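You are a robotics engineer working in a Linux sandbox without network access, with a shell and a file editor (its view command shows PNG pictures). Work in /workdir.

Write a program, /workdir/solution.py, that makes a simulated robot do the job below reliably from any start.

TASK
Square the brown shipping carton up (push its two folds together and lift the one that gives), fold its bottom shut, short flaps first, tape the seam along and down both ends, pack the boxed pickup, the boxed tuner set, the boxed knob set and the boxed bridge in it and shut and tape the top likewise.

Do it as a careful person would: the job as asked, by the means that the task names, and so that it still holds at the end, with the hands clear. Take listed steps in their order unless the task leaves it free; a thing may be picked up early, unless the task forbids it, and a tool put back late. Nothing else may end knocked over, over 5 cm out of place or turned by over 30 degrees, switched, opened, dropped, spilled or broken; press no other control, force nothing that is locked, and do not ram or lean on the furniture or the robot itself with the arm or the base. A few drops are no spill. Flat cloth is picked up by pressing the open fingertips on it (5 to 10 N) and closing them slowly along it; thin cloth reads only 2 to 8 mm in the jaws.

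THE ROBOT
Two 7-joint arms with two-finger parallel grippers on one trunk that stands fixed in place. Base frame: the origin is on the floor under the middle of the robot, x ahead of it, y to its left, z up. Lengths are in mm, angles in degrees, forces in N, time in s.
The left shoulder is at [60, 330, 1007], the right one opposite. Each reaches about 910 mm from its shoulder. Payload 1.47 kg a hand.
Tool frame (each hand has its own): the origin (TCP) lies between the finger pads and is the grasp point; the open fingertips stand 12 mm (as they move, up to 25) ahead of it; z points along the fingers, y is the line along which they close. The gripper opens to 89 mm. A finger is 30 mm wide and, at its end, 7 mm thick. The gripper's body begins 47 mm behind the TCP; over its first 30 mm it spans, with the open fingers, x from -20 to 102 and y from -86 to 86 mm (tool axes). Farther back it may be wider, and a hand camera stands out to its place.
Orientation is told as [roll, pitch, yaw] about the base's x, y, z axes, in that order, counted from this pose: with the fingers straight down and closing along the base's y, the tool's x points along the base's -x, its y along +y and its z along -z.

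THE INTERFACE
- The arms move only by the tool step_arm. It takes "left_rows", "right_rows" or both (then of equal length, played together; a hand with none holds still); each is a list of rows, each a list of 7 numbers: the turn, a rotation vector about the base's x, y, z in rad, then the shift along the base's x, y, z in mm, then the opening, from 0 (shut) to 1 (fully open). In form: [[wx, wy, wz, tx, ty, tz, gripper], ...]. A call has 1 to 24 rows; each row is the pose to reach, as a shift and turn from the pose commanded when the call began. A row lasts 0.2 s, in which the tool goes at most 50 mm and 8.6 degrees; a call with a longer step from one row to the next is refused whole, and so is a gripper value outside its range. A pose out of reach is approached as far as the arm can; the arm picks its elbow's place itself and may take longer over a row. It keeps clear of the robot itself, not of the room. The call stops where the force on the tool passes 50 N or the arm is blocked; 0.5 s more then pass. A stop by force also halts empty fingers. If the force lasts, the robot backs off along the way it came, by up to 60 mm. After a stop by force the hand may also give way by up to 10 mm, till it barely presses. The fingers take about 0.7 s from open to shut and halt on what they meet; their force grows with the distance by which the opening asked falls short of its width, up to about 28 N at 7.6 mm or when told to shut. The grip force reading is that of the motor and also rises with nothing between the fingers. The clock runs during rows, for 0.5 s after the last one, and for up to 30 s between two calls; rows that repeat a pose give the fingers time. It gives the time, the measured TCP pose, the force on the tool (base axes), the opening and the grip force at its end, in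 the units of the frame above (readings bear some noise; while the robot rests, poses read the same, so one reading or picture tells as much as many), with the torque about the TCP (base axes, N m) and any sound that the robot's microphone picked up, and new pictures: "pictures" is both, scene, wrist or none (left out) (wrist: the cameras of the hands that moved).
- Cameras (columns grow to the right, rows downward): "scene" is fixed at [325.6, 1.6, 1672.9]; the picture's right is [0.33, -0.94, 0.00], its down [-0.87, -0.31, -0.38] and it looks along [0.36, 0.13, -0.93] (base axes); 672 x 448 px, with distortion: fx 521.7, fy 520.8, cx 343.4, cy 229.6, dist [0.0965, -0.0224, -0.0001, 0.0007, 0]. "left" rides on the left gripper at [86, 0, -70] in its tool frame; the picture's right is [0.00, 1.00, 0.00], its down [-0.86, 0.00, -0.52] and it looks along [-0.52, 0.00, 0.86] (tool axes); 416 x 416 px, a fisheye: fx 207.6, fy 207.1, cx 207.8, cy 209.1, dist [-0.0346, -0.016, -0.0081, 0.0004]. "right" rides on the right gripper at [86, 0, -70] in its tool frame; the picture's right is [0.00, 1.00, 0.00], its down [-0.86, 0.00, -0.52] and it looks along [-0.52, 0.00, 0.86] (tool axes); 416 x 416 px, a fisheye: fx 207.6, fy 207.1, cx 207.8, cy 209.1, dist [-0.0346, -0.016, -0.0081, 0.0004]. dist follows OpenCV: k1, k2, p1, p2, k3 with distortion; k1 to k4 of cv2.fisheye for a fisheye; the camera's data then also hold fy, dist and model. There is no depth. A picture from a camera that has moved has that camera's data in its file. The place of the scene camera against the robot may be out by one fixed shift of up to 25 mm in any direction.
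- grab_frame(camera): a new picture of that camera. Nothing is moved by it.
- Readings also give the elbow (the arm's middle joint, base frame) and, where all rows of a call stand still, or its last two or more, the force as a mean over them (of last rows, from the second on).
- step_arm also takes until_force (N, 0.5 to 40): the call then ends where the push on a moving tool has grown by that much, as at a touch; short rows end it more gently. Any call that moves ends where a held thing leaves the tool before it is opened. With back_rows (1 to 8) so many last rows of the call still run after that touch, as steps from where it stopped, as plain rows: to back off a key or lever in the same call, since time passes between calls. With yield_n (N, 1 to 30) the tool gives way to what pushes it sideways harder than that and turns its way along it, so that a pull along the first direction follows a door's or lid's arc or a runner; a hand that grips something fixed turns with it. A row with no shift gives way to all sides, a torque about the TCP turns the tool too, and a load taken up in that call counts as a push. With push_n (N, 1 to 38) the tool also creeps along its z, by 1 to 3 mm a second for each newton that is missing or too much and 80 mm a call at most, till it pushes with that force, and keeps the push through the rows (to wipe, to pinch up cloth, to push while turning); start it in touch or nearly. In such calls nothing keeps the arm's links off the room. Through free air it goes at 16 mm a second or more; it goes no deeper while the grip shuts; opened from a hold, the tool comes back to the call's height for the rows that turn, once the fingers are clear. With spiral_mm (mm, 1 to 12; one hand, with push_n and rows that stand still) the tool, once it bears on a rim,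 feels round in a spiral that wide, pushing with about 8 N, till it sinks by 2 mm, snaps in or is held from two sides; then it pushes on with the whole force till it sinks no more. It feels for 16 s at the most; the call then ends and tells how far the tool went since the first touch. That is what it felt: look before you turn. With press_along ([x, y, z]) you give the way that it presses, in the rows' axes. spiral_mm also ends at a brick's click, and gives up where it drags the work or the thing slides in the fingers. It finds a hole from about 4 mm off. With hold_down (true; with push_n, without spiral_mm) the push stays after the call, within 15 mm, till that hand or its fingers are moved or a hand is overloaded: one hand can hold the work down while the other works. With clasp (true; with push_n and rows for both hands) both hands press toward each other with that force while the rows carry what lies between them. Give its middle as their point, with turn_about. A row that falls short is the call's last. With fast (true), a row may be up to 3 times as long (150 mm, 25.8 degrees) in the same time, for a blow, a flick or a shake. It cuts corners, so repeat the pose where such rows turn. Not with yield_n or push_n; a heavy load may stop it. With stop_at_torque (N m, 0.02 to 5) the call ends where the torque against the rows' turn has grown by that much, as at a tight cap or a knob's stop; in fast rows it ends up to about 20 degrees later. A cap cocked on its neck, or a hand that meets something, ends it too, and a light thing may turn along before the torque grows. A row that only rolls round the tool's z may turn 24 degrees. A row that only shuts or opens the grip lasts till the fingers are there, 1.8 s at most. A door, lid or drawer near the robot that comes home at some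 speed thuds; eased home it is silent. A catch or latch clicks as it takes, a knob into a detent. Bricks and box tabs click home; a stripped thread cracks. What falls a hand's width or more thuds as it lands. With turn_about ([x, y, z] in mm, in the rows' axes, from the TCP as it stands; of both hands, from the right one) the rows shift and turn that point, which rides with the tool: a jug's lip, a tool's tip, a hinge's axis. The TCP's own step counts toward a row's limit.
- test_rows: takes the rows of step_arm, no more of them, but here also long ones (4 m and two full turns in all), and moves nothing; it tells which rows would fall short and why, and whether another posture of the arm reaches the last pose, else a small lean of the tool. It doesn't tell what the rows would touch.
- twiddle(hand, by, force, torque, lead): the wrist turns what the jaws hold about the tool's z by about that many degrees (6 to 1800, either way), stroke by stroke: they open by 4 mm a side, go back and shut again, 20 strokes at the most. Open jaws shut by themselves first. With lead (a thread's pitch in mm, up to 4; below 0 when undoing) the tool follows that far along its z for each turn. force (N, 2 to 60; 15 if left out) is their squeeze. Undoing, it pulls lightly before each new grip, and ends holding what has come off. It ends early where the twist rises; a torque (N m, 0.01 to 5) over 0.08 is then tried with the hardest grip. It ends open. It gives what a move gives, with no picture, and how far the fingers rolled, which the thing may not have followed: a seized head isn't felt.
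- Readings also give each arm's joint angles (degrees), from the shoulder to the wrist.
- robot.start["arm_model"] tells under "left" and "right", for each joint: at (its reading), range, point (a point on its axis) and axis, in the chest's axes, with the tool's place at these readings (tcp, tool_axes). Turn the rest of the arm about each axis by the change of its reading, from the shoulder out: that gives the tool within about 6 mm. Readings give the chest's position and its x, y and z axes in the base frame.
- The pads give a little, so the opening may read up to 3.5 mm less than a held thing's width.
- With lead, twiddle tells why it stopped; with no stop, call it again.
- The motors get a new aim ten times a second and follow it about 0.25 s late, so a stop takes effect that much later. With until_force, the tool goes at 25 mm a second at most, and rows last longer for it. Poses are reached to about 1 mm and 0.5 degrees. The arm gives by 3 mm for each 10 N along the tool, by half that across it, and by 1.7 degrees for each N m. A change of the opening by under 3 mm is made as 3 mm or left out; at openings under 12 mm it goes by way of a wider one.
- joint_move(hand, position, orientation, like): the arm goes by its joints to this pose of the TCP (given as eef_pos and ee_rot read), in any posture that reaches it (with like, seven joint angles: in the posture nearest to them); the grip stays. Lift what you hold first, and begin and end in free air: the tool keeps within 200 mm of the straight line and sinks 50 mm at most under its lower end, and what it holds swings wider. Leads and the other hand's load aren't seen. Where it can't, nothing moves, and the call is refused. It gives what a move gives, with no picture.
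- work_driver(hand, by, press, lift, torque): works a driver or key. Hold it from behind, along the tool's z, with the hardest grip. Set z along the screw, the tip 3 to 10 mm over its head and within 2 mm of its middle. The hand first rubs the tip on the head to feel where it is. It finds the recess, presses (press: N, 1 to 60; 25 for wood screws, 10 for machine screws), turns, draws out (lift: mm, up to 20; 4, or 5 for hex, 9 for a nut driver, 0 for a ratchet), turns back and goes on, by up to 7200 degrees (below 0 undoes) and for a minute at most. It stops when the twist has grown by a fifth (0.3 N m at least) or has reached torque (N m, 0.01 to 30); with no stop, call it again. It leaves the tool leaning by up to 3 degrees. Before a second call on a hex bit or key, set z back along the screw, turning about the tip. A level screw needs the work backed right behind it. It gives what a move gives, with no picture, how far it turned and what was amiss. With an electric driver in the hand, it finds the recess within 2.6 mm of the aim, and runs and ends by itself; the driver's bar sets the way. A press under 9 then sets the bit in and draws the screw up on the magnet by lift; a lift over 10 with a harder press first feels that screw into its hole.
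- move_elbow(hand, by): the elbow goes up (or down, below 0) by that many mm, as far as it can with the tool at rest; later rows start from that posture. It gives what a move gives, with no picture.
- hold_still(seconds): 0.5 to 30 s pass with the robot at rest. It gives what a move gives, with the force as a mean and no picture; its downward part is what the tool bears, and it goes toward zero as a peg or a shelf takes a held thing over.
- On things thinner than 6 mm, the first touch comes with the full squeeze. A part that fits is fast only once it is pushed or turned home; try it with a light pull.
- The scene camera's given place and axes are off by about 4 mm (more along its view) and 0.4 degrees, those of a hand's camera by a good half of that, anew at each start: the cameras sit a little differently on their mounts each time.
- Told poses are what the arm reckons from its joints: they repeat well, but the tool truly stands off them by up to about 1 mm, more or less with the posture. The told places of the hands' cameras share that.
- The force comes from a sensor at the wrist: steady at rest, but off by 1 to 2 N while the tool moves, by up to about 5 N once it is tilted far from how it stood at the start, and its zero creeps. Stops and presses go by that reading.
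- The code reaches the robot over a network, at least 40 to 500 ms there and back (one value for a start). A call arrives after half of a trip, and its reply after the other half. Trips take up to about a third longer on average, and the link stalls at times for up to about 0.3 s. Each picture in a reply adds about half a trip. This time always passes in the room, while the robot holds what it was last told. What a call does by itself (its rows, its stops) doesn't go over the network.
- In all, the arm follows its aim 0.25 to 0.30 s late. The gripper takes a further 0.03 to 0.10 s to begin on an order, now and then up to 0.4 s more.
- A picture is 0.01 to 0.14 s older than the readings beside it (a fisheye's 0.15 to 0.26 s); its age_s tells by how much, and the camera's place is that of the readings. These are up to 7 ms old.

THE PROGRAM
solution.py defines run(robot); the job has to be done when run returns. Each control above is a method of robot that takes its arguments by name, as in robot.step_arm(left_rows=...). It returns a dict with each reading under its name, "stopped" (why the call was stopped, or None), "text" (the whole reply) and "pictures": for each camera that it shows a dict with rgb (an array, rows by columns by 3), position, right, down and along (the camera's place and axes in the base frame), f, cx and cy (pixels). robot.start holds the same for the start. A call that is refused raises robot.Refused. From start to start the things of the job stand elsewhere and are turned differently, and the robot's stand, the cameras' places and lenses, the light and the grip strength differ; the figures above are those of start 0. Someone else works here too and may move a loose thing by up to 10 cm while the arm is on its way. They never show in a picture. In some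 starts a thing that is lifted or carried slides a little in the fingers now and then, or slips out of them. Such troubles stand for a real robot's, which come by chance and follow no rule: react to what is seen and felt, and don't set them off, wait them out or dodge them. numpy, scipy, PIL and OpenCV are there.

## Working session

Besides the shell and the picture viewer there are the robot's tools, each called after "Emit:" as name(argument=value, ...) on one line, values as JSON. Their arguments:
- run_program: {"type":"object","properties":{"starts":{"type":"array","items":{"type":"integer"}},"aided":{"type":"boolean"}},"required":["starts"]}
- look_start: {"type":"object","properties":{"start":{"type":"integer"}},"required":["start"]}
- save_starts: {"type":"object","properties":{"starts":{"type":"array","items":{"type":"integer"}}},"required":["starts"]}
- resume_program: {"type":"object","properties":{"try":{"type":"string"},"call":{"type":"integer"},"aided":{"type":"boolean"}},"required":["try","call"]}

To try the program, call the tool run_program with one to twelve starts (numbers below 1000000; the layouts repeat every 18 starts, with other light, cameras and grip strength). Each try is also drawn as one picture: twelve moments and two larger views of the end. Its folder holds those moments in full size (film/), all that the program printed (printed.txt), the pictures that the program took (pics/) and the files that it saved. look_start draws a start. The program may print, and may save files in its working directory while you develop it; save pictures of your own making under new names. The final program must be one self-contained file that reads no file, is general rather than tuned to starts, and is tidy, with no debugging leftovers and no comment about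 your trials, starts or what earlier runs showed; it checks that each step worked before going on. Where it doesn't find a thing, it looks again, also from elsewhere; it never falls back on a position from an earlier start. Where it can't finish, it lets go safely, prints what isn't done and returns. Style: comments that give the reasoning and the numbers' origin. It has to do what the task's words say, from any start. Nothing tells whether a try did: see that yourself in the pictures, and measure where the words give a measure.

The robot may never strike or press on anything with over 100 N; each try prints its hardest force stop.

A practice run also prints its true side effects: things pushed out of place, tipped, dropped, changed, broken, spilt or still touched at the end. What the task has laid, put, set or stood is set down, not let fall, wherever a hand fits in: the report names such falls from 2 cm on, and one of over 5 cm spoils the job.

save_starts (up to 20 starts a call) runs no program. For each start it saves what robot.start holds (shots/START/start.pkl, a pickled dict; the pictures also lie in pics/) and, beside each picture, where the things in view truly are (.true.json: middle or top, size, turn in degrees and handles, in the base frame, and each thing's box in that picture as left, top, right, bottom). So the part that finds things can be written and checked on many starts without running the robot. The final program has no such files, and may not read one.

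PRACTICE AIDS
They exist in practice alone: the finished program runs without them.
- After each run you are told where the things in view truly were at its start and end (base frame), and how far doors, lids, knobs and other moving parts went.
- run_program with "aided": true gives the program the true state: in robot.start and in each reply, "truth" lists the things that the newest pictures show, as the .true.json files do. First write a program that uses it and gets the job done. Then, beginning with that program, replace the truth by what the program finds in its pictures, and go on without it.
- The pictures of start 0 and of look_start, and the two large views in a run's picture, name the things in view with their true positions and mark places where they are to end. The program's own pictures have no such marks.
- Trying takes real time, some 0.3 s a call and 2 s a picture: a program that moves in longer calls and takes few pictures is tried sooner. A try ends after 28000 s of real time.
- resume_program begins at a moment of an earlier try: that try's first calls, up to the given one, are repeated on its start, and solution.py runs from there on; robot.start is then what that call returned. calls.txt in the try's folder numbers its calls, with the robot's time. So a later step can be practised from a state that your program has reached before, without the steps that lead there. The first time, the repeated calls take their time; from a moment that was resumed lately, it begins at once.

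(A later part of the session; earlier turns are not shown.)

```bash
cd /workdir && cat src/p1a_fit.py src/p1b_find.py
```

```text
# ------------------------------------------------------------------ pictures

class View:
    """A picture from a hand's fisheye camera.

    `hidden` holds groups of points; what lies behind any group reads NaN.
    """

    def __init__(self, picture, hidden=(), shift=0.0, cast=0.0):
        self.at = np.array(picture['position'], float) + shift
        self.R = np.column_stack([picture[axis] for axis in ('right', 'down', 'along')])
        self.focal = np.array([picture['f'], picture['fy']])
        self.middle = np.array([picture['cx'], picture['cy']])
        self.dist = [*picture['dist'][::-1], 1.0]
        # Brightness, warmth and greenness. As logarithms, light and shade change only the first.
        red, green, blue = np.log(np.asarray(picture['rgb'], np.float32) + 10).transpose(2, 0, 1)
        self.colours = np.dstack([(red + green + blue) / 3, red - blue, green - (red + blue) / 2]) - np.float32(cast)
        self.layers = {}
        free = cv2.circle(np.zeros(red.shape, np.uint8), tuple(map(int, self.middle)), len(red) // 2, 1, -1)
        for points in hidden:
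            cv2.fillConvexPoly(free, cv2.convexHull(self.pixels(points).astype(np.int32)), 0)
        self.hidden = cv2.erode(free, np.ones((5, 5), np.uint8)) == 0

    def pixels(self, points):
        local = (points - self.at) @ self.R
        off_axis = np.hypot(local[..., 0], local[..., 1]) + 1e-9
        angle = np.minimum(np.arctan2(off_axis, local[..., 2]), 1.45)     # the lens's formula turns back beyond
        return local[..., :2] * (angle * np.polyval(self.dist, angle ** 2) / off_axis)[..., None] * self.focal + self.middle

    def read(self, pixels, blur=0.7):
        if blur not in self.layers:
            self.layers[blur] = cv2.GaussianBlur(self.colours, (0, 0), blur)
            self.layers[blur][self.hidden] = np.nan
        table = np.ascontiguousarray(pixels, np.float32).reshape(len(pixels), -1, 2)
        colours = cv2.remap(self.layers[blur], table, None, cv2.INTER_LINEAR, borderValue=(np.nan,) * 3)
        return colours.reshape(*pixels.shape[:-1], 3)

    def colour(self, points):
        return self.read(self.pixels(points))

    def contrast(self, strokes, step):
        """How clear an edge lies under each stroke (three points in a line), from 0 to 1.

        The picture is blurred to about `step` mm. Differences are averaged along a
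        stroke with their sign, so that an edge counts and clutter cancels.
        """
        size = step * self.focal[0] / norm(strokes.reshape(-1, 3).mean(axis=0) - self.at)
        blur = 3.0 if size > 5 else 1.5 if size > 2.2 else 0.7
        pixels = self.pixels(strokes)
        along = pixels[..., 2:, :] - pixels[..., :1, :]
        across = along[..., ::-1] * (1, -1) * (blur + 0.6) / (np.linalg.norm(along, axis=-1, keepdims=True) + 1e-6)
        change = (self.read(pixels + across, blur) - self.read(pixels - across, blur)).mean(axis=-2)
        strength = np.linalg.norm(change * (1, 1.5, 2.5), axis=-1)
        return strength / (strength + 0.3)

    def sees(self, strokes, panels=()):
        """Which strokes are in the picture and not behind a panel (a corner and two sides)."""
        shape, strokes = strokes.shape[:-2], strokes.reshape(-1, 3, 3)
        points = strokes[:, 1]
        seen = np.isfinite(self.colour(strokes)).all(axis=(1, 2))
        for corner, a, b in panels:
            start, way = (np.linalg.solve(np.column_stack([a, b, unit(np.cross(a, b))]), v.T)
                          for v in ((points - corner), (self.at - points)))
            share = -start[2] / (way[2] + 1e-9)
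            hit = start[:2] + share * way[:2]
            seen &= ~((np.abs(start[2]) > 2.5) & (share > 0) & (share < 1) & (np.abs(hit - 0.5) < 0.49).all(axis=0))
        return seen.reshape(shape)


def hand_parts(pose):
    """Points on the parts of a hand that its own camera sees."""
    w = pose.grip * JAWS / 2
    blocks = [((-30, -56, -100), (30, 56, -48))]
    for side in (1, -1):
        blocks += [((-15, side * w, -20), (15, side * (w + 11), tip_length(pose.grip))),
                   ((-10, side * w, -60), (10, side * (38 + w), -22))]
    return [pose.p + np.array(list(itertools.product(*np.linspace(*block, 5).T))) @ pose.R.T for block in blocks]


def line(a, b, length=18):
    """Strokes along a straight edge."""
    count = max(1, round(norm(np.subtract(b, a)) / length))
    return np.linspace(a, b, 6 * count + 1)[1::2].reshape(count, 3, 3)


def circle(middle, radius, count=16):
    """Strokes round a circle in the x-y plane."""
    angles = np.linspace(0, 2 * math.pi, 3 * count, endpoint=False)
    return (middle + radius * np.column_stack([np.cos(angles), np.sin(angles), 0 * angles])).reshape(count, 3, 3)


def borders(panels, length=18):
    return np.vstack([line(*ends, length) for corner, a, b in panels
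                      for ends in ((corner, corner + a), (corner, corner + b),
                                   (corner + a, corner + a + b), (corner + b, corner + a + b))])


def faces(size):
    """The panels of a block round the origin."""
    sides = np.diag(np.array(size, float))
    return [(-sides.sum(axis=0) / 2 + far * sides[k], sides[k - 1], sides[k - 2]) for k in range(3) for far in (0, 1)]


def placed(panels, origin, R):
    return [(origin + R @ corner, R @ a, R @ b) for corner, a, b in panels]


def carried(strokes, frame, changes):
    """Strokes given in a frame (origin, axes), for each of several shifts and turns in its own axes."""
    turns = frame[1] @ Rotation.from_rotvec(np.radians(changes[:, 3:6])).as_matrix()
    moved = (strokes.reshape(-1, 3) @ turns.transpose(0, 2, 1)).reshape(-1, *strokes.shape)
    return moved + (frame[0] + changes[:, :3] @ frame[1].T)[:, None, None]


def fit(views, strokes, frame, reach, panels=(), step=4.0):
    """The frame near `frame` in which the model's strokes lie best on edges, and how well (0 to 1).

    `reach` bounds the three shifts and the three turns. All of it is searched in
    steps of `step` mm; then the steps are halved round the best few, down to 0.3 mm.
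    """
    origin, R = frame[:2]
    seen = [(view, strokes[view.sees(origin + strokes @ R.T, placed(panels, origin, R))]) for view in views]
    seen = [(view, own) for view, own in seen if len(own)]
    count = sum(len(own) for _, own in seen)
    if count < 6:
        return Pose(origin, R), 0.0
    arm = np.sqrt((strokes ** 2).sum(axis=2).mean())
    steps = step * np.repeat([1, math.degrees(1 / arm)], 3) * (np.array(reach) > 0)
    changes = np.array(list(itertools.product(*(s * np.arange(-round(r / s), round(r / s) + 1) if r else [0]
                                                for r, s in zip(reach, steps)))), float)
    neighbours = np.array(list(itertools.product(*((-1, 0, 1) if r else (0,) for r in reach))))
    while True:
        # A stroke that moves out of sight counts as much as one on no edge at all.
        scores = np.concatenate([sum(np.nan_to_num(view.contrast(carried(own, frame, part), step), nan=0.15).sum(axis=1)
                                     for view, own in seen) / count
                                 for part in np.array_split(changes, len(changes) // 1000 + 1)])
        best = changes[np.argsort(-scores)[:16 if step > 2 else 4]]
        if step < 0.45:
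            turned = Rotation.from_rotvec(np.radians(best[0, 3:])).as_matrix()
            return Pose(origin + R @ best[0, :3], R @ turned), float(scores.max())
        step, steps = step / 2, steps / 2
        changes = np.unique((best[:, None] + neighbours * steps).reshape(-1, 6).round(6), axis=0)


def fit_place(views, strokes, place, far, turned, panels=(), step=4.0):
    """As `fit`, for a thing that stands on the table."""
    pose, score = fit(views, strokes, (place.c, place.R), (far, far, 0, 0, 0, turned), panels, step)
    return Place(*pose.p, place.yaw + wrap(bearing(pose.R[:, 0]) - place.yaw)), score


def ramp(values, low, high):
    return np.clip((values - low) / (high - low), 0, 1)


class Plan:
    """What views show of an area (its corners) on the level z, as if seen from straight above."""
    CELL = 3.0

    def __init__(self, views, area, z):
        self.points = self.grid(*area) + z * Z
        colours = np.array([view.colour(self.points) for view in views])
        # Where views overlap, the one that sees the plane most finely counts most.
        weights = np.array([((view.at[2] - z) / np.linalg.norm(self.points - view.at, axis=2) ** 3) ** 2
                            for view in views])[..., None] * np.isfinite(colours)
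        self.colours = np.nansum(colours * weights, axis=0) / np.where(weights.any(axis=0), weights.sum(axis=0), np.nan)
        self.bright, self.warm, self.green = np.moveaxis(self.colours, -1, 0)

    def grid(self, low, high):
        xs, ys = (np.arange(a, b + 1, self.CELL) for a, b in zip(low, high))
        return np.stack(np.broadcast_arrays(xs[:, None], ys, 0), axis=2)

    def match(self, terms, radius, yaws, count=1):
        """The best few (place, score) for a shape.

        `terms(e, u)` lists (layer, region, weight): the layer's mean over that region
        of the shape counts so much. What no view shows counts as 0.
        """
        scores, half = [], self.CELL * math.ceil(radius / self.CELL)
        for yaw in yaws:
            e, u, _ = np.moveaxis(self.grid((-half, -half), (half, half)) @ turn(Z, yaw), -1, 0)
            scores.append(sum(cv2.filter2D(np.float32(np.nan_to_num(layer)), -1, np.float32(weight * region / region.sum()),
                                           borderType=cv2.BORDER_CONSTANT) for layer, region, weight in terms(e, u)))
        best, turned = np.max(scores, axis=0), np.argmax(scores, axis=0)
        peaks = sorted(zip(*np.nonzero(best == ndimage.maximum_filter(best, 7))), key=lambda cell: -best[cell])
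        return [(Place(*self.points[cell], yaws[turned[cell]]), float(best[cell])) for cell in peaks[:count]]

    def match_block(self, layer, long, wide, yaws, count=1):
        """As `match`, for a rectangle at whose outline a layer steps from 1 down to 0."""
        def terms(e, u):
            out = np.maximum(np.abs(e) - long / 2, np.abs(u) - wide / 2)
            return [(layer - 0.5, np.abs(out + 8 * s) < 8, s) for s in (1, -1)]
        return self.match(terms, math.hypot(long, wide) / 2 + 24, yaws, count)


# ------------------------------------------------------------------ finding things

REACHED = (180, -560), (1000, 480)      # corners of the area that the arms reach, with a margin
MAT_DEEP, MAT_WIDE = 225.0, 325.0       # half sizes
FLAPS = {'far': X, 'near': -X, 'left': Y, 'right': -Y}      # the way out through each flap's wall
# How far the upper flaps stand bent in: at first, with the short ones creased, with all creased, and taped.
OPEN, HALF_FOLDED, FOLDED, SHUT = (dict(zip(FLAPS, (short, short, long, long)))
                                   for short, long in ((0, 0), (60, 0), (88, 48), (90, 90)))
TAPE_HALF = 24.0


def around(place, radius):
    return place.c[:2] - radius, place.c[:2] + radius


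def best_of(fits, least):
    """The thing of the best (thing, score), or None if that score is under `least`."""
    thing, score = max(fits, key=lambda found: found[1], default=(None, 0))
    return thing if score > least else None


def mat_colour(view):
    """The grey mat shows a camera's colour cast: it is the coolest of the large areas before the robot."""
    colours = Plan([view], ((380, -250), (780, 200)), TABLE).colours.reshape(-1, 3)
    colours = colours[np.isfinite(colours[:, 0])]
    return np.median(colours[np.abs(colours[:, 1] - np.percentile(colours[:, 1], 20)) < 0.1], axis=0)


def find_mat(views):
    plan = Plan(views, REACHED, TABLE)
    return best_of(plan.match_block(ramp(-plan.warm, -0.28, -0.12), 2 * MAT_DEEP, 2 * MAT_WIDE, [0]), 0.15)


def find_leaflet(views, mat):
    """The middle of the line where the white leaflet stands behind the mat."""
    plan = Plan(views, ((mat.c[0] + 100, mat.c[1] - 400), (mat.c[0] + 550, mat.c[1] + 450)), TABLE)
    white = ramp(plan.bright - plan.warm, 0.15, 0.4)
    return best_of(plan.match(lambda e, u: [(white, (np.abs(u) < 200) & (np.abs(e - 12 * s) < 12), s) for s in (1, -1)],
                              205, range(-20, 21, 2)), 0.4)


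def flat_strokes():
    """The upper layer of the flat carton, its short panel towards +u: outline and slots.

    The long panel lies level, 12 mm up; the short one slopes down from it to 7.
    """
    def at(e, u):
        return e, u, float(np.interp(u, [30, FLAT_WIDE], [12, 7]))

    edges = [(at(-50, u), at(50, u)) for u in (-FLAT_WIDE, FLAT_WIDE)]
    for s in (1, -1):
        for reach, near, far in ((FLAT_DEEP, -176, 27), (FLAT_DEEP - 2, 32, 176)):
            corners = [at(s * 51, near), at(s * reach, near), at(s * reach, far), at(s * 51, far)]
            edges += zip(corners, corners[1:])
    return np.vstack([line(*edge) for edge in edges])


def find_flat(views, area, last=None):
    """The flat carton, with u towards its short upper panel."""
    plan = Plan(views, area, TABLE + 10)
    blocks = plan.match_block(ramp(plan.warm, 0.12, 0.28), 2 * FLAT_DEEP, 2 * FLAT_WIDE, range(-90, 90, 4), 2)
    guesses = [Place(*rough.c[:2], TABLE, wrap(rough.yaw + half)) for rough, _ in blocks for half in (0, 180)]
    return best_of((fit_place(views, flat_strokes(), guess, 12, 4) for guess in guesses + [last] if guess), 0.36)


def flap_panel(name, angle, up=1):
    """A flap of the standing carton, bent in by `angle`; `up` is -1 for those underneath."""
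    out = FLAPS[name]
    hinge, rise, long, half = ((SHORT_HINGE, SHORT_RISE, SHORT_FLAP, 72) if out[0]
                               else (LONG_HINGE, LONG_RISE, LONG_FLAP, 102))
    along = half * np.cross(Z, out)
    return hinge * out + up * rise * Z - along, 2 * along, long * (up * cos(angle) * Z - sin(angle) * out)


def carton_panels(carton, angles):
    """Walls and flaps of the standing carton, with the upper flaps at these angles."""
    walls = faces(2 * np.array([HALF_LONG, HALF_WIDE, HALF_HIGH + 1]))[:4]
    under = [flap_panel(name, 0, -1) for name in FLAPS if carton.c[2] > UPRIGHT + 1]
    return walls + under + [flap_panel(name, angle) for name, angle in angles.items()]


def find_carton(views, last, states):
    """(place, state) of the standing carton, its flaps being about as in one of these states.

    Shifted along a wall, half of the edges still match. So it is not only sought
    near its last place but also, more coarsely, as far as someone may have moved it.
    """
    fits = []
    for state in states:
        panels = carton_panels(last, state)
        rough, _ = fit_place(views, borders(panels, 45), last, 110, 16, panels, step=9)
        for guess in (last, rough) if rough.off(last) > 10 else (last,):
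            place, score = fit_place(views, borders(panels), guess, 16, 6, panels)
            fits.append(((place, state), score))
    return best_of(fits, 0.28)


def flap_angle(views, carton, angles, name):
    """How far a flap is bent in: where every view shows its free edges, and board within them."""
    others = placed(carton_panels(carton, {k: a for k, a in angles.items() if k != name}), carton.c, carton.R)
    tried = np.arange(-16, 100, 2)
    panels = placed([flap_panel(name, angle) for angle in tried], carton.c, carton.R)
    edges = np.array([np.vstack([line(c + up, c + up + along, 12), line(c + 0.3 * up, c + up, 10),
                                 line(c + along + 0.3 * up, c + along + up, 10)]) for c, along, up in panels])
    face = np.array([np.vstack([line(c + k * up, c + k * up + along, 12) for k in (0.6, 0.85)]) for c, along, up in panels])
    scores = 1.0
    for view in views:
        bright, warm, _ = np.moveaxis(view.colour(face[:, :, 1]), -1, 0)
        scores *= np.where(view.sees(edges, others), view.contrast(edges, 1.5), 0.3).mean(axis=1)
        scores *= np.where(view.sees(face, others), ramp(warm, 0.1, 0.25) * ramp(bright, -1.5, -1.2), 1).mean(axis=1)
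    # Edges behind the carton can line up by chance, so a surprise has to be clearly better.
    return int(tried[np.argmax(np.nan_to_num(scores) ** (1 / len(views)) + 0.06 * (np.abs(tried - angles[name]) < 15))])


def tape_shows(views, start, end, across):
    """Whether both edges of a strip of tape run all the way from `start` to `end`, within 10 mm."""
    edges = np.array([[line(start, end, 16) + (off + s * TAPE_HALF) * across for s in (1, -1)] for off in range(-10, 11)])
    # Glare or a finger may spoil one view or one edge, but hardly all at the same place.
    contrasts = np.nan_to_num([view.contrast(edges, 1.5) for view in views])
    return contrasts[:, contrasts.mean(axis=(0, 2, 3)).argmax()].max(axis=(0, 1)).min() > 0.25


def gun_strokes():
    """The lying gun (u is the roll's side): rim of the roll, ring round its red hub, roller and handle."""
    return np.vstack([roll_strokes(16) + HUB * (1, -1, -1), circle(ROLLER * (1, -1, 0) + 27 * Z, ROLLER_RADIUS, 6),
                      *(line((HANDLE_END + 6, u, 8), (18, u, 8), 10) for u in (-HANDLE_HALF, HANDLE_HALF))])


def roll_strokes(count):
    return np.vstack([circle(np.zeros(3), radius, count) for radius in (36, 38, ROLL_RADIUS - 0.5)])


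def find_gun(views, area, last=None):
    plan = Plan(views, area, TABLE + 48)
    red = ramp(-plan.green, 0.08, 0.2)

    def terms(e, u):
        hub = np.hypot(e - ROLL[0], u + ROLL[1])
        handle = np.maximum(np.abs(e + 47) - 65, np.abs(u) - HANDLE_HALF)
        return [(red, (hub < 35) | (handle < 0), 1), (red, (np.abs(hub - 46) < 7) | (np.abs(handle - 12) < 6), -1)]

    guesses = [rough.raised(TABLE + GUN_HALF) for rough, _ in plan.match(terms, 150, range(-180, 180, 5))]
    return best_of((fit_place(views, gun_strokes(), guess, 9, 6, step=3) for guess in guesses + [last] if guess), 0.58)


def box_strokes(size, printed):
    """A box's edges and, on its printed top, the white stripe and the round logo."""
    long, wide, high = size
    strokes = [borders(faces(size)[:4], 12)]
    if printed:
        strokes += [line((-long / 2, wide / 4, high / 2), (long / 2, wide / 4, high / 2), 12),
                    circle((0.32 * wide - long / 2, -wide / 8, high / 2), wide / 4, 10)]
    return np.vstack(strokes)


def ink(colours, name):
    """1 where colours (against the mat's) are those of this box, -1 where they are another's."""
    bright, warm, green = np.moveaxis(colours, -1, 0)
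    inks = {'pickup': ramp(-warm, 0.2, 0.4), 'tuner set': ramp(-green, 0.08, 0.2),
            'knob set': ramp(green - 0.3 * np.abs(warm), 0.06, 0.16)}
    black = ramp(-bright, 0, 0.3) * ramp(-warm, -0.3, -0.1)        # shadows are dark too, but warm
    own, others = inks.pop(name, black), np.max([*inks.values()], axis=0)
    return own * (1 - others) - others


def fit_box(views, rough, far, turned):
    """(box, score) near a rough guess. Edges count most, since glare can wash the colour out."""
    place, score = fit_place(views, box_strokes(rough.size, rough.printed), rough, far, turned, faces(rough.size), 2.5)
    long, wide, high = rough.size
    top = np.array([place.at(e * long, u * wide, high / 2) for e in np.linspace(-0.15, 0.4, 8) for u in (-0.3, -0.15, 0, 0.15)])
    dyed = np.nan_to_num([ink(view.colour(top), rough.name) for view in views]).mean(axis=1)
    return rough.at_place(place), score + 0.1 * dyed[np.abs(dyed).argmax()]


def find_box(views, area, name, last=None, tumbled=False):
    """A box that lies with its printed top up or, if it may have tumbled, on any long face."""
    long, wide, high = BOXES[name][0]

    def terms(e, u):
        top = (np.abs(e) < long / 2) & (np.abs(u) < wide / 2)
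        logo = np.hypot(e - 0.32 * wide + long / 2, u + wide / 8) < wide / 4
        return [(light, top & (u > wide / 4), 0.3), (light, logo, 0.3),
                (ink(plan.colours, name) - 0.6 * light, top & (u < wide / 4) & ~logo, 1)]

    plan = Plan(views, area, TABLE + high)
    light = np.tanh((plan.bright - ndimage.gaussian_filter(np.nan_to_num(plan.bright), 5)) / 0.25)
    guesses = [Box(name, (long, wide, high), True, place.raised(TABLE + high / 2))
               for place, _ in plan.match(terms, 57, range(-180, 180, 12), 5)]
    for size in ((long, wide, high), (long, high, wide)) if tumbled else ():
        plan = Plan(views, area, TABLE + size[2])
        guesses += [Box(name, size, False, place.raised(TABLE + size[2] / 2))
                    for place, _ in plan.match_block(ink(plan.colours, name), *size[:2], range(0, 180, 12), 3)]
    return best_of((fit_box(views, guess, 10, 12) for guess in guesses + [last] if guess), 0.55)


def hand_strokes():
    """The open fingers' outline and the double rim of the gripper's body, in the tool frame."""
    edges = []
    for s in (1, -1):
        edges += [line((-12.9, s * 44.4, -20), (-12.9, s * 44.4, 6), 7), line((-10, s * 44.4, 10.1), (10, s * 44.4, 10.1), 7),
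                  line((14, s * 46, 12.3), (14, s * 50, 12.3)), line((14, s * 53.2, 7), (14, s * 54.5, -12), 7)]
        edges += [line((33, 0, z), (33, s * 30, z - 0.7), 15) for z in (-50.1, -51.5)]
    return np.vstack(edges)


class Eyes:
    """The two hand cameras. They come much closer to the work than the scene camera does."""

    def __init__(self, robot, arms):
        self.robot, self.arms = robot, arms
        self.mount = dict.fromkeys(HANDS, np.zeros(3))      # a camera's true place against its told one, in the tool frame
        self.cast = dict.fromkeys(HANDS, 0.0)

    def picture(self, hand):
        reply = self.robot.grab_frame(camera=hand)
        self.arms.now = {**self.arms.now, **reply}
        return reply['pictures'][hand]

    def view(self, hand, hide=(), picture=None):
        picture = picture or self.picture(hand)
        own = self.arms.pose(hand)
        hidden = [*hand_parts(own), hand_outline(self.arms.pose(OTHER[hand])), *hide]
        return View(picture, hidden, own.R @ self.mount[hand], self.cast[hand])

    def views(self, hide=()):
        return [self.view(hand, hide) for hand in HANDS]

    def calibrate(self, hand):
        """Each camera sits a few mm off its told place; where its own open fingers appear shows by how much."""
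        picture = self.picture(hand)
        pose = self.arms.pose(hand)
        seen, score = fit([View(picture)], hand_strokes(), pose, (9, 9, 9, 0, 0, 0), step=1.5)
        if score < 0.5:
            raise Trouble('the %s camera does not show its fingers' % hand)
        self.mount[hand], self.cast[hand] = (pose.p - seen.p) @ pose.R, 0.0
        self.cast[hand] = mat_colour(self.view(hand, picture=picture))

    def gun_seat(self, last):
        """The gun's pose in the right tool frame, from its roll just under the camera, or None.

        It slides along its handle and swings about the pads far more easily than it shifts
        across them, and the picture hardly tells a swing from that shift; so the shift is sought last.
        """
        picture = self.picture('right')
        hand = self.arms.pose('right')
        views = [View(picture, hand_parts(hand), hand.R @ self.mount['right'])]
        seat = (hand.p + hand.R @ last.p, hand.R @ last.R)
        rough = best_of((fit(views, roll_strokes(24) + HUB, (seat[0] + slid * seat[1][:, 0], seat[1]), (9, 2, 0, 0, 14, 0), step=2)
                         for slid in (0, -15, 15, 30, 45, 60)), 0.42)
        if not rough:
            return None
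        hub, _ = fit(views, roll_strokes(24), (rough.p + rough.R @ HUB, rough.R), (1, 1, 1, 0, 1, 0), step=1)
        return Pose((hub.p - hub.R @ HUB - hand.p) @ hand.R, hand.R.T @ hub.R)
```

```bash
cd /workdir && cat src/p2_plan.py; cat src/p9_dev.py
```

```text
# ------------------------------------------------------------------ planning

def block_outline(place, long, wide):
    """Points round a block's footprint."""
    steps = np.linspace(-0.5, 0.5, 7)
    return np.array([place.at(a * long, b * wide) for a in steps for b in steps if 0.5 in (abs(a), abs(b))])


def gun_outline(gun):
    """Points round the gun as it lies: handle, roll and head (u is the roll's side)."""
    handle = [(e, u) for e in np.linspace(HANDLE_END, 20, 8) for u in (-HANDLE_HALF, HANDLE_HALF)]
    roll = [(ROLL[0] + ROLL_RADIUS * cos(a), -ROLL[1] + ROLL_RADIUS * sin(a)) for a in range(0, 360, 20)]
    head = [(140, 15), (175, 0), (195, -33), (183, -46), (140, -25)]
    return np.array([gun.at(e, u) for e, u in handle + roll + head])


def packing_pose(carton):
    """The most that packing asks of an arm: a box above the flaps at the far end."""
    return entry_pose(stack_pose(carton, *BOXES['tuner set'], FLOOR, 14), FLOOR)


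def cheapest(places, quick, slow):
    """The place with the least sum of two costs; the slow one is only worked out where it can matter."""
    best, least = None, math.inf
    for cost, place in sorted(((quick(place), place) for place in places), key=lambda pair: pair[0]):
        if cost >= least:
            break
        cost += slow(place)
        if cost < least:
            best, least = place, cost
    return best


class Bench:
    """What stands on the table, as last seen."""

    def __init__(self, mat, leaflet):
        # The table ends 25 mm before the mat and 20 to its right; to its left lie loose guitar parts.
        self.front, self.left = mat.c[0] - MAT_DEEP, mat.c[1] + MAT_WIDE
        self.area = (self.front - 25, mat.c[1] - MAT_WIDE - 20), (leaflet.c[0] + 30, self.left + 170)
        self.leaflet = leaflet
        self.gun, self.boxes = None, dict.fromkeys(BOXES)       # the boxes that are still to be packed

    def before_leaflet(self, points):
        """The room between points and the leaflet, which leans back."""
        return np.min((self.leaflet.c - points) @ (self.leaflet.e - 0.2 * Z))

    def box_outlines(self, but=None):
        return [block_outline(box, *box.size[:2]) for name, box in self.boxes.items() if name != but]

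    def squaring_place(self, flat, mirror, goal):
        """The nearest place where the fingers have room at both folds."""
        outlines = [gun_outline(self.gun), *self.box_outlines()]

        def crowding(place):
            corners = block_outline(place, 2 * HALF_HIGH, 2 * FLAT_WIDE + 80)
            total = 0.02 * place.off(flat) + 4 * (place.off(flat) > 1)
            total += max(0, 3 - flat.towards(place, 0.5).gap(outlines[0], FLAT_DEEP, FLAT_WIDE))
            for outline in outlines:
                # A finger stands 8 mm off its fold and is 30 wide; the pair spans 90.
                room = min(place.gap(outline, FLAT_DEEP, FLAT_WIDE), place.gap(outline, 45, FLAT_WIDE + 40))
                total += float(np.interp(room, [-200, 3, 6, 20], [410, 6, 2, 0]))
            total += max(0, self.front + 20 - corners[:, 0].min())      # flaps may overhang, walls not
            total += 0.3 * max(0, corners[:, 1].max() - self.left - 100)
            return total + 0.5 * max(0, abs(place.yaw + 5) - 15)

        def awkwardness(place):
            total = sum(strain(hand, beside_fold(place, side, 120)) for hand, side in HANDS.items())
            total += self.tightness(tips(place.at(0, -65 * mirror, 20), leaning(-mirror * place.u, 32), 0.7, -PAD))
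            return 0.3 * (total + pitches(*(lying_place(place, mirror), goal)[::mirror])[0])

        return cheapest((Place(flat.c[0] + dx, flat.c[1] + dy, TABLE, flat.yaw + turned)
                         for dx in range(-120, 41, 10) for dy in range(-90, 91, 10)
                         for turned in (0, -20, -10, -5, 5, 10, 20)), crowding, awkwardness)

    def standing_places(self, z):
        places = (Place(x, y, z, yaw) for x in range(360, 601, 10) for y in range(-160, 201, 10)
                  for yaw in (-18, -12, -6, 0))
        return [place for place in places if place.c[0] > self.front + 90 and place.c[1] < self.left]

    def taping_place(self, z, now=None):
        """Where the gun reaches both ends of the carton; it stays where it is `now` if that will do."""
        gun, boxes = gun_outline(self.gun), self.box_outlines()

        def crowding(place):
            total = max(0, 95 - place.gap(gun, HALF_LONG, HALF_WIDE))
            for box in boxes:
                gap = place.gap(box, HALF_LONG, HALF_WIDE)
                total += max(0, 30 - gap) + 0.05 * max(0, 75 - gap)
            total += max(0, self.front + HALF_LONG - place.c[0]) + max(0, 255 - self.before_leaflet(place.raised(TABLE).c))
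            total += max(0, place.c[1] + 60 - self.left) - 4 * (place is now)
            return total + 0.01 * abs(place.c[1] - 30) + 0.01 * abs(place.c[0] - 500) + 0.1 * abs(place.yaw + 6)

        def awkwardness(place):
            rollers = ((HALF_LONG + 25, LID + 12, FAR_PITCH), (-HALF_LONG - 12, LID + 12, NEAR_PITCH),
                       (-HALF_LONG - 12, LID - 50, NEAR_PITCH), (-HALF_LONG - 32, LID + 50, 55))
            total = sum(strain('right', gun_pose(place.at(e, 0, up), place.e, pitch)) for e, up, pitch in rollers) / 2
            total += strain('left', holding_pose(place, 50))
            if self.boxes:
                cost, back, _ = pitches(place, place)
                total += cost + self.tightness(*map(clasp(place.raised(UPRIGHT + 20), back, HALF_WIDE + 25), (1, -1)))
                total += sum(strain(hand, packing_pose(place)) for hand in HANDS)
            return 0.3 * total

        return cheapest(self.standing_places(z) + ([now] if now else []), crowding, awkwardness)

    def packing_place(self, name, carton):
        """Where to slide the carton so that a box can be fetched, or None."""
        gun, boxes = gun_outline(self.gun), np.vstack(self.box_outlines())
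        box = self.boxes[name].c[None]

        def cost(place):
            return 0.2 * place.off(carton) - min(230, place.gap(box, HALF_LONG, HALF_WIDE))

        free = (place for place in sorted(self.standing_places(UPRIGHT), key=cost)
                if place.gap(gun, HALF_LONG, HALF_WIDE) > 50
                and min(carton.towards(place, k / 5).gap(boxes, HALF_LONG, HALF_WIDE) for k in range(1, 6)) > 8)
        return next((place for place in itertools.islice(free, 0, 200, 20) if self.way_to(name, place)), None)

    def way_to(self, name, carton):
        """(hand, pose, None) to grasp a box, (hand, pose, last pose) to slide it first, or None."""
        grasp = self.pick(self.boxes[name], carton)
        if grasp and grasp[0] > 4:
            return (*grasp[1:], None)
        return self.pull(name, carton)

    def hand_room(self, pose, carton=None, but=None):
        """How far the hand stays from all but the box, or the gun's handle, that it goes for."""
        points = hand_outline(pose)
        gaps = [Place(*self.gun.at(ROLL[0], -ROLL[1]), self.gun.yaw).gap(points, 52, 55, GUN_HALF),
                self.before_leaflet(points)]
        gaps += [box.gap(points, *box.size / 2) for name, box in self.boxes.items() if name != but]
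        if but != 'gun':
            gaps.append(Place(*self.gun.at(42, -14), self.gun.yaw).gap(points, 154, 31, GUN_HALF))
        if carton:
            gaps.append(carton.gap(points, HALF_LONG + 3, HALF_WIDE + 3, LONG_RISE + LONG_FLAP))
        return min(gaps)

    def gun_is_ready(self, carton):
        """Whether the gun lies so that the right hand can roll it up for work."""
        gun = self.gun
        return (abs(wrap(gun.yaw)) < 30 and (carton.c - gun.c) @ carton.u > HALF_WIDE + 100
                and norm(from_shoulder('right', gun.c)[:2]) < 615)

    def way_to_gun(self, carton):
        """(grasp, goal) to bring a gun that isn't ready to the table's right edge, or None."""
        gun, ways = self.gun, []
        # With its camera away from the tip, the hand can't turn it all the way at one go.
        for (camera, yaw), lean in itertools.product(((1, 5), (-1, 40)), (0, 18, -18, 35, -35)):
            pose = Pose(gun.c + 3 * Z, leaning(camera * gun.e, lean), 0.6)
            room = min(self.hand_room(pose, carton, 'gun'), hand_outline(pose)[9:, 2].min() - TABLE)
            if room > 2 and stretch('right', pose) < 630 and abs(twist('right', pose)) < 150:
                goal = Place(np.clip(self.front + 150, 430, 480), self.area[0][1] + 95, gun.c[2], yaw)
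                ways.append(((pose, goal), 10 * camera - abs(lean)))
        return best_of(ways, -math.inf) if (gun.c - carton.c) @ carton.u < 0 else None

    def tightness(self, *poses):
        """A cost for poses of a hand that have less than 15 mm of room."""
        return sum(2 * max(0, 15 - self.hand_room(pose)) for pose in poses)

    def pick(self, box, carton):
        """(room, hand, pose) of the best grasp across the box, or None.

        The hand may lean by 12 degrees at most: more, and the higher finger
        misses the box's side, or the box hangs askew in the carton.
        """
        long, wide, high = box.size
        best = None
        for hand, side, lean in itertools.product(HANDS, (1, -1), (0, 6, 12)):
            home = -unit(from_shoulder(hand, box.c) * (1, 1, 0))
            R = turn(np.cross(Z, home), lean) @ leaning(side * box.e)
            pose = tips(box.at(side * (HAND_BACK - long / 2), 0, high / 2 - GRIP_DEPTH), R, wide / JAWS)
            pose = Pose(pose.p, R, (wide + 20) / JAWS)
            if stretch(hand, pose) < 634 and abs(twist(hand, pose)) < 165 and stretch(hand, packing_pose(carton)) < 638:
                room = self.hand_room(pose, carton, box.name)
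                merit = min(room, 20) - 0.3 * lean - 0.005 * stretch(hand, pose)
                if best is None or merit > best[0]:
                    best = merit, room, hand, pose
        return best and best[1:]

    def pull(self, name, carton):
        """(hand, first pose, last pose) to slide a box to where it can be grasped, or None."""
        box = self.boxes[name]
        long, wide, high = box.size
        others = np.vstack([gun_outline(self.gun), block_outline(carton, 2 * HALF_LONG, 2 * HALF_WIDE),
                            *self.box_outlines(but=name)])
        goals = []
        for far, way in itertools.product(range(30, 211, 30), range(0, 360, 20)):
            goal = Place(*(box.c + far * (turn(Z, way) @ X)), box.yaw)
            tight = min(box.towards(goal, share).gap(others, long / 2, wide / 2) for share in (0.25, 0.5, 0.75, 1))
            inside = self.front + 50 < goal.c[0] and goal.c[1] < max(box.c[1], self.left + 40)
            grasp = inside and self.pick(box.at_place(goal), carton)
            if grasp and grasp[0] > 6:
                goals.append((0.1 * far - min(grasp[0], 20) + 2 * max(0, 6 - tight), goal))
        for _, goal in sorted(goals, key=lambda g: g[0])[:12]:
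            ways = []
            for hand, lean, heading in itertools.product(HANDS, (0, 15, 25, 35, 45), range(-135, 136, 45)):
                home = -unit(from_shoulder(hand, box.c) * (1, 1, 0))
                R = turn(np.cross(Z, home), lean) @ leaning(turn(Z, heading) @ -home)
                poses = [touching(place.at(z=high / 2), Z, R, 0.0) for place in (box, goal)]
                if max(stretch(hand, pose) for pose in poses) < 632:
                    room = min(self.hand_room(pose, carton, name) for pose in poses)
                    ways.append((min(room, 25) - 0.2 * lean - 0.02 * abs(heading), room, hand, poses))
            if ways:
                _, room, hand, poses = max(ways, key=lambda w: w[0])
                if room > 5:
                    return (hand, *poses)
        return None


def find_bench(views):
    mat = find_mat(views)
    # Without the leaflet in sight, nothing is planned far beyond the mat.
    return mat and Bench(mat, find_leaflet(views, mat) or Place(*mat.at(MAT_DEEP + 50), 0))


# ---- dev only: logs against the truth
import json, sys, time as _time
CN = 'brown shipping carton'
_T = {}
def _log(*a): open('dev.txt', 'a').write(' '.join(map(str, a)) + '\n')
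def _who():
    f = sys._getframe(2); names = []
    while f:
        if isinstance(f.f_locals.get('self'), Job) and f.f_code.co_name not in ('attempt', 'achieve', '<genexpr>', '<listcomp>', '<setcomp>'): names.append(f.f_code.co_name)
        f = f.f_back
    return '.'.join(names[::-1])
def _picture(self, hand):
    o = self.robot.grab_frame(camera=hand); self.arms.now = {**self.arms.now, **o}; c = o['pictures'][hand]
    tr = o.get('truth') or []
    if isinstance(tr, dict): tr = tr.get('things', [])
    for t in tr: _T[t['name']] = t
    open('views.jsonl', 'a').write(json.dumps(dict(tag=_who(), cam=hand, position=list(map(float, c['position'])), truth=tr,
        now={k: v for k, v in self.arms.now.items() if k.startswith(('left_', 'right_', 'time'))})) + '\n')
    _T['time'] = self.arms.now['time']
    return c
Eyes.picture = _picture
def _err(a, b, period=360):
    d = (a.c - b.c) @ b.R; return '%+.1f %+.1f %+.1f' % (d[0], d[1], wrap(a.yaw - b.yaw, period))
def _angles():
    return ' '.join(f"{n[22:].replace(' flap','').replace('bottom','B').replace('top','T').replace(' wall','W').replace(' ','')}={t['now']:.0f}"
                    for n, t in sorted(_T.items()) if n.startswith(CN) and 'now' in t and abs(t['now']) >= 1.5 and 'back wall' not in n and 'right wall' not in n)
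def _true(kind, r, a):
    T = _T
    if kind == 'find_flat':
        t = T[CN + ' back wall']; v = -unit(t['axis']); c = np.array(t['centre']) + 75 * np.cross(Z, v); t = Place(c[0], c[1], 740, bearing(v))
    if kind == 'find_gun':
        t = T['red tape gun']; t = Place(*(np.array(t['centre']) + turn(Z, t['yaw']) @ (-42, -17, 0))[:2], 769, t['yaw'])
    if kind == 'find_box':
        t = T['boxed ' + a[2]]; t = Place(*t['centre'], t['yaw'])
    if kind == 'find_carton':
        q = T[CN]; yaw = wrap(q['yaw'], 180); P = Place(0, 0, 0, yaw); ins = np.array(T[CN + ' inside']['top']); rc = np.array(q['centre'])
        c = rc + 76.5 * np.sign((ins - rc) @ P.u) * P.u; t = Place(c[0], c[1], rc[2], yaw)
        return (f"err {_err(r[0], t)}" if r else f'true {t}') + f" z{rc[2]:.0f} tilt{q['tilt']} {_angles()}"
    return f'err {_err(r, t)}' if r else f'true {t}'
_best = best_of; _scores = []
def best_of(fits, least):
    fits = list(fits); _scores[:] = sorted((round(float(s), 2) for _, s in fits), reverse=True)[:3]
    if sys._getframe(1).f_code.co_name == 'packed':
        b = max(fits, key=lambda f: f[1])[0]; t = _T.get('boxed ' + b.name)
        _log('   packed', b.name, _scores, t and (_err(b, Place(*t['centre'], t['yaw']), 180), t['centre'][2], t['tilt']))
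    return _best(fits, least)
def _wrap(kind):
    f = globals()[kind]
    def g(*a, **k):
        t0 = _time.process_time(); r = f(*a, **k)
        try: tr = _true(kind, r, a)
        except Exception as e: tr = ''
        shown = (r[0], list(r[1].values())[::2]) if kind == 'find_carton' and r else r
        _log(f"{_T.get('time', 0):.0f} {_who()} {kind[5:] if kind[:4] == 'find' else kind}", a[2] if kind == 'find_box' else a[3] if kind == 'flap_angle' else '', shown, _scores if kind[:4] == 'find' else '', tr, 't%.1f' % (_time.process_time() - t0))
        return r
    globals()[kind] = g
for _k in ('find_flat', 'find_gun', 'find_box', 'find_carton', 'flap_angle', 'tape_shows'): _wrap(_k)
_seat = Eyes.gun_seat
def _gun_seat(self, last):
    s = _seat(self, last); tr = ''
    if 'red tape gun' in _T:
        t = _T['red tape gun']; p, R = self.arms.pose('right')[:2]
        C = R.T @ (np.array(t['centre']) - p); H = R.T @ (np.array(t['handles'][0]) - p)
        d = math.degrees(math.atan2((C - H)[2], (C - H)[0])); Rg = turn(Y, -d); pg = C - Rg @ (42, C[1], 0)
        tr = f'true {pg.round(1)} {d:.1f} y{C[1]:.1f} roller err ' + (str((s.p + s.R @ ROLLER - pg - Rg @ ROLLER).round(1)) if s else '')
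    _log(f"{_T['time']:.0f}   seat", s and s.p.round(1), _scores[:1], tr)
    return s
Eyes.gun_seat = _gun_seat
_send = Arms._send
def _logged(self, rows, until):
    try:
        return _send(self, rows, until)
    finally:
        f = sys._getframe(1)
        while f.f_code.co_name in ('move', 'both', 'grip', 'through', '_restore', '<lambda>', 'press'): f = f.f_back
        o = self.now; j = lambda v, n=0: ' '.join(f'{x:.{n}f}' for x in v)
        s = f"{o['time']:.1f} {f.f_code.co_name}:{f.f_lineno}"
        for h in rows[0]: s += f" |{h[0]} {j(o[h + '_eef_pos'])} F {j(o[h + '_ft_force'], 1)} w{o[h + '_grip_width']:.0f}/{o[h + '_grip_force']:.0f} q {j(o[h + '_joint angles'])}"
        open('moves.txt', 'a').write(s + ' ' + str(o.get('heard') or '') + ' ' + (o['stopped'] or '')[:75] + '\n')
Arms._send = _logged
_print = print
def print(*a): _print('[%.0f]' % _T.get('time', 0), *a); _log('!!!', *a)
_achieve = Job.achieve
def _ach(self, what, how, check):
    _log('==', what, self.arms.now['time'])
    _achieve(self, what, how, check)
Job.achieve = _ach
```

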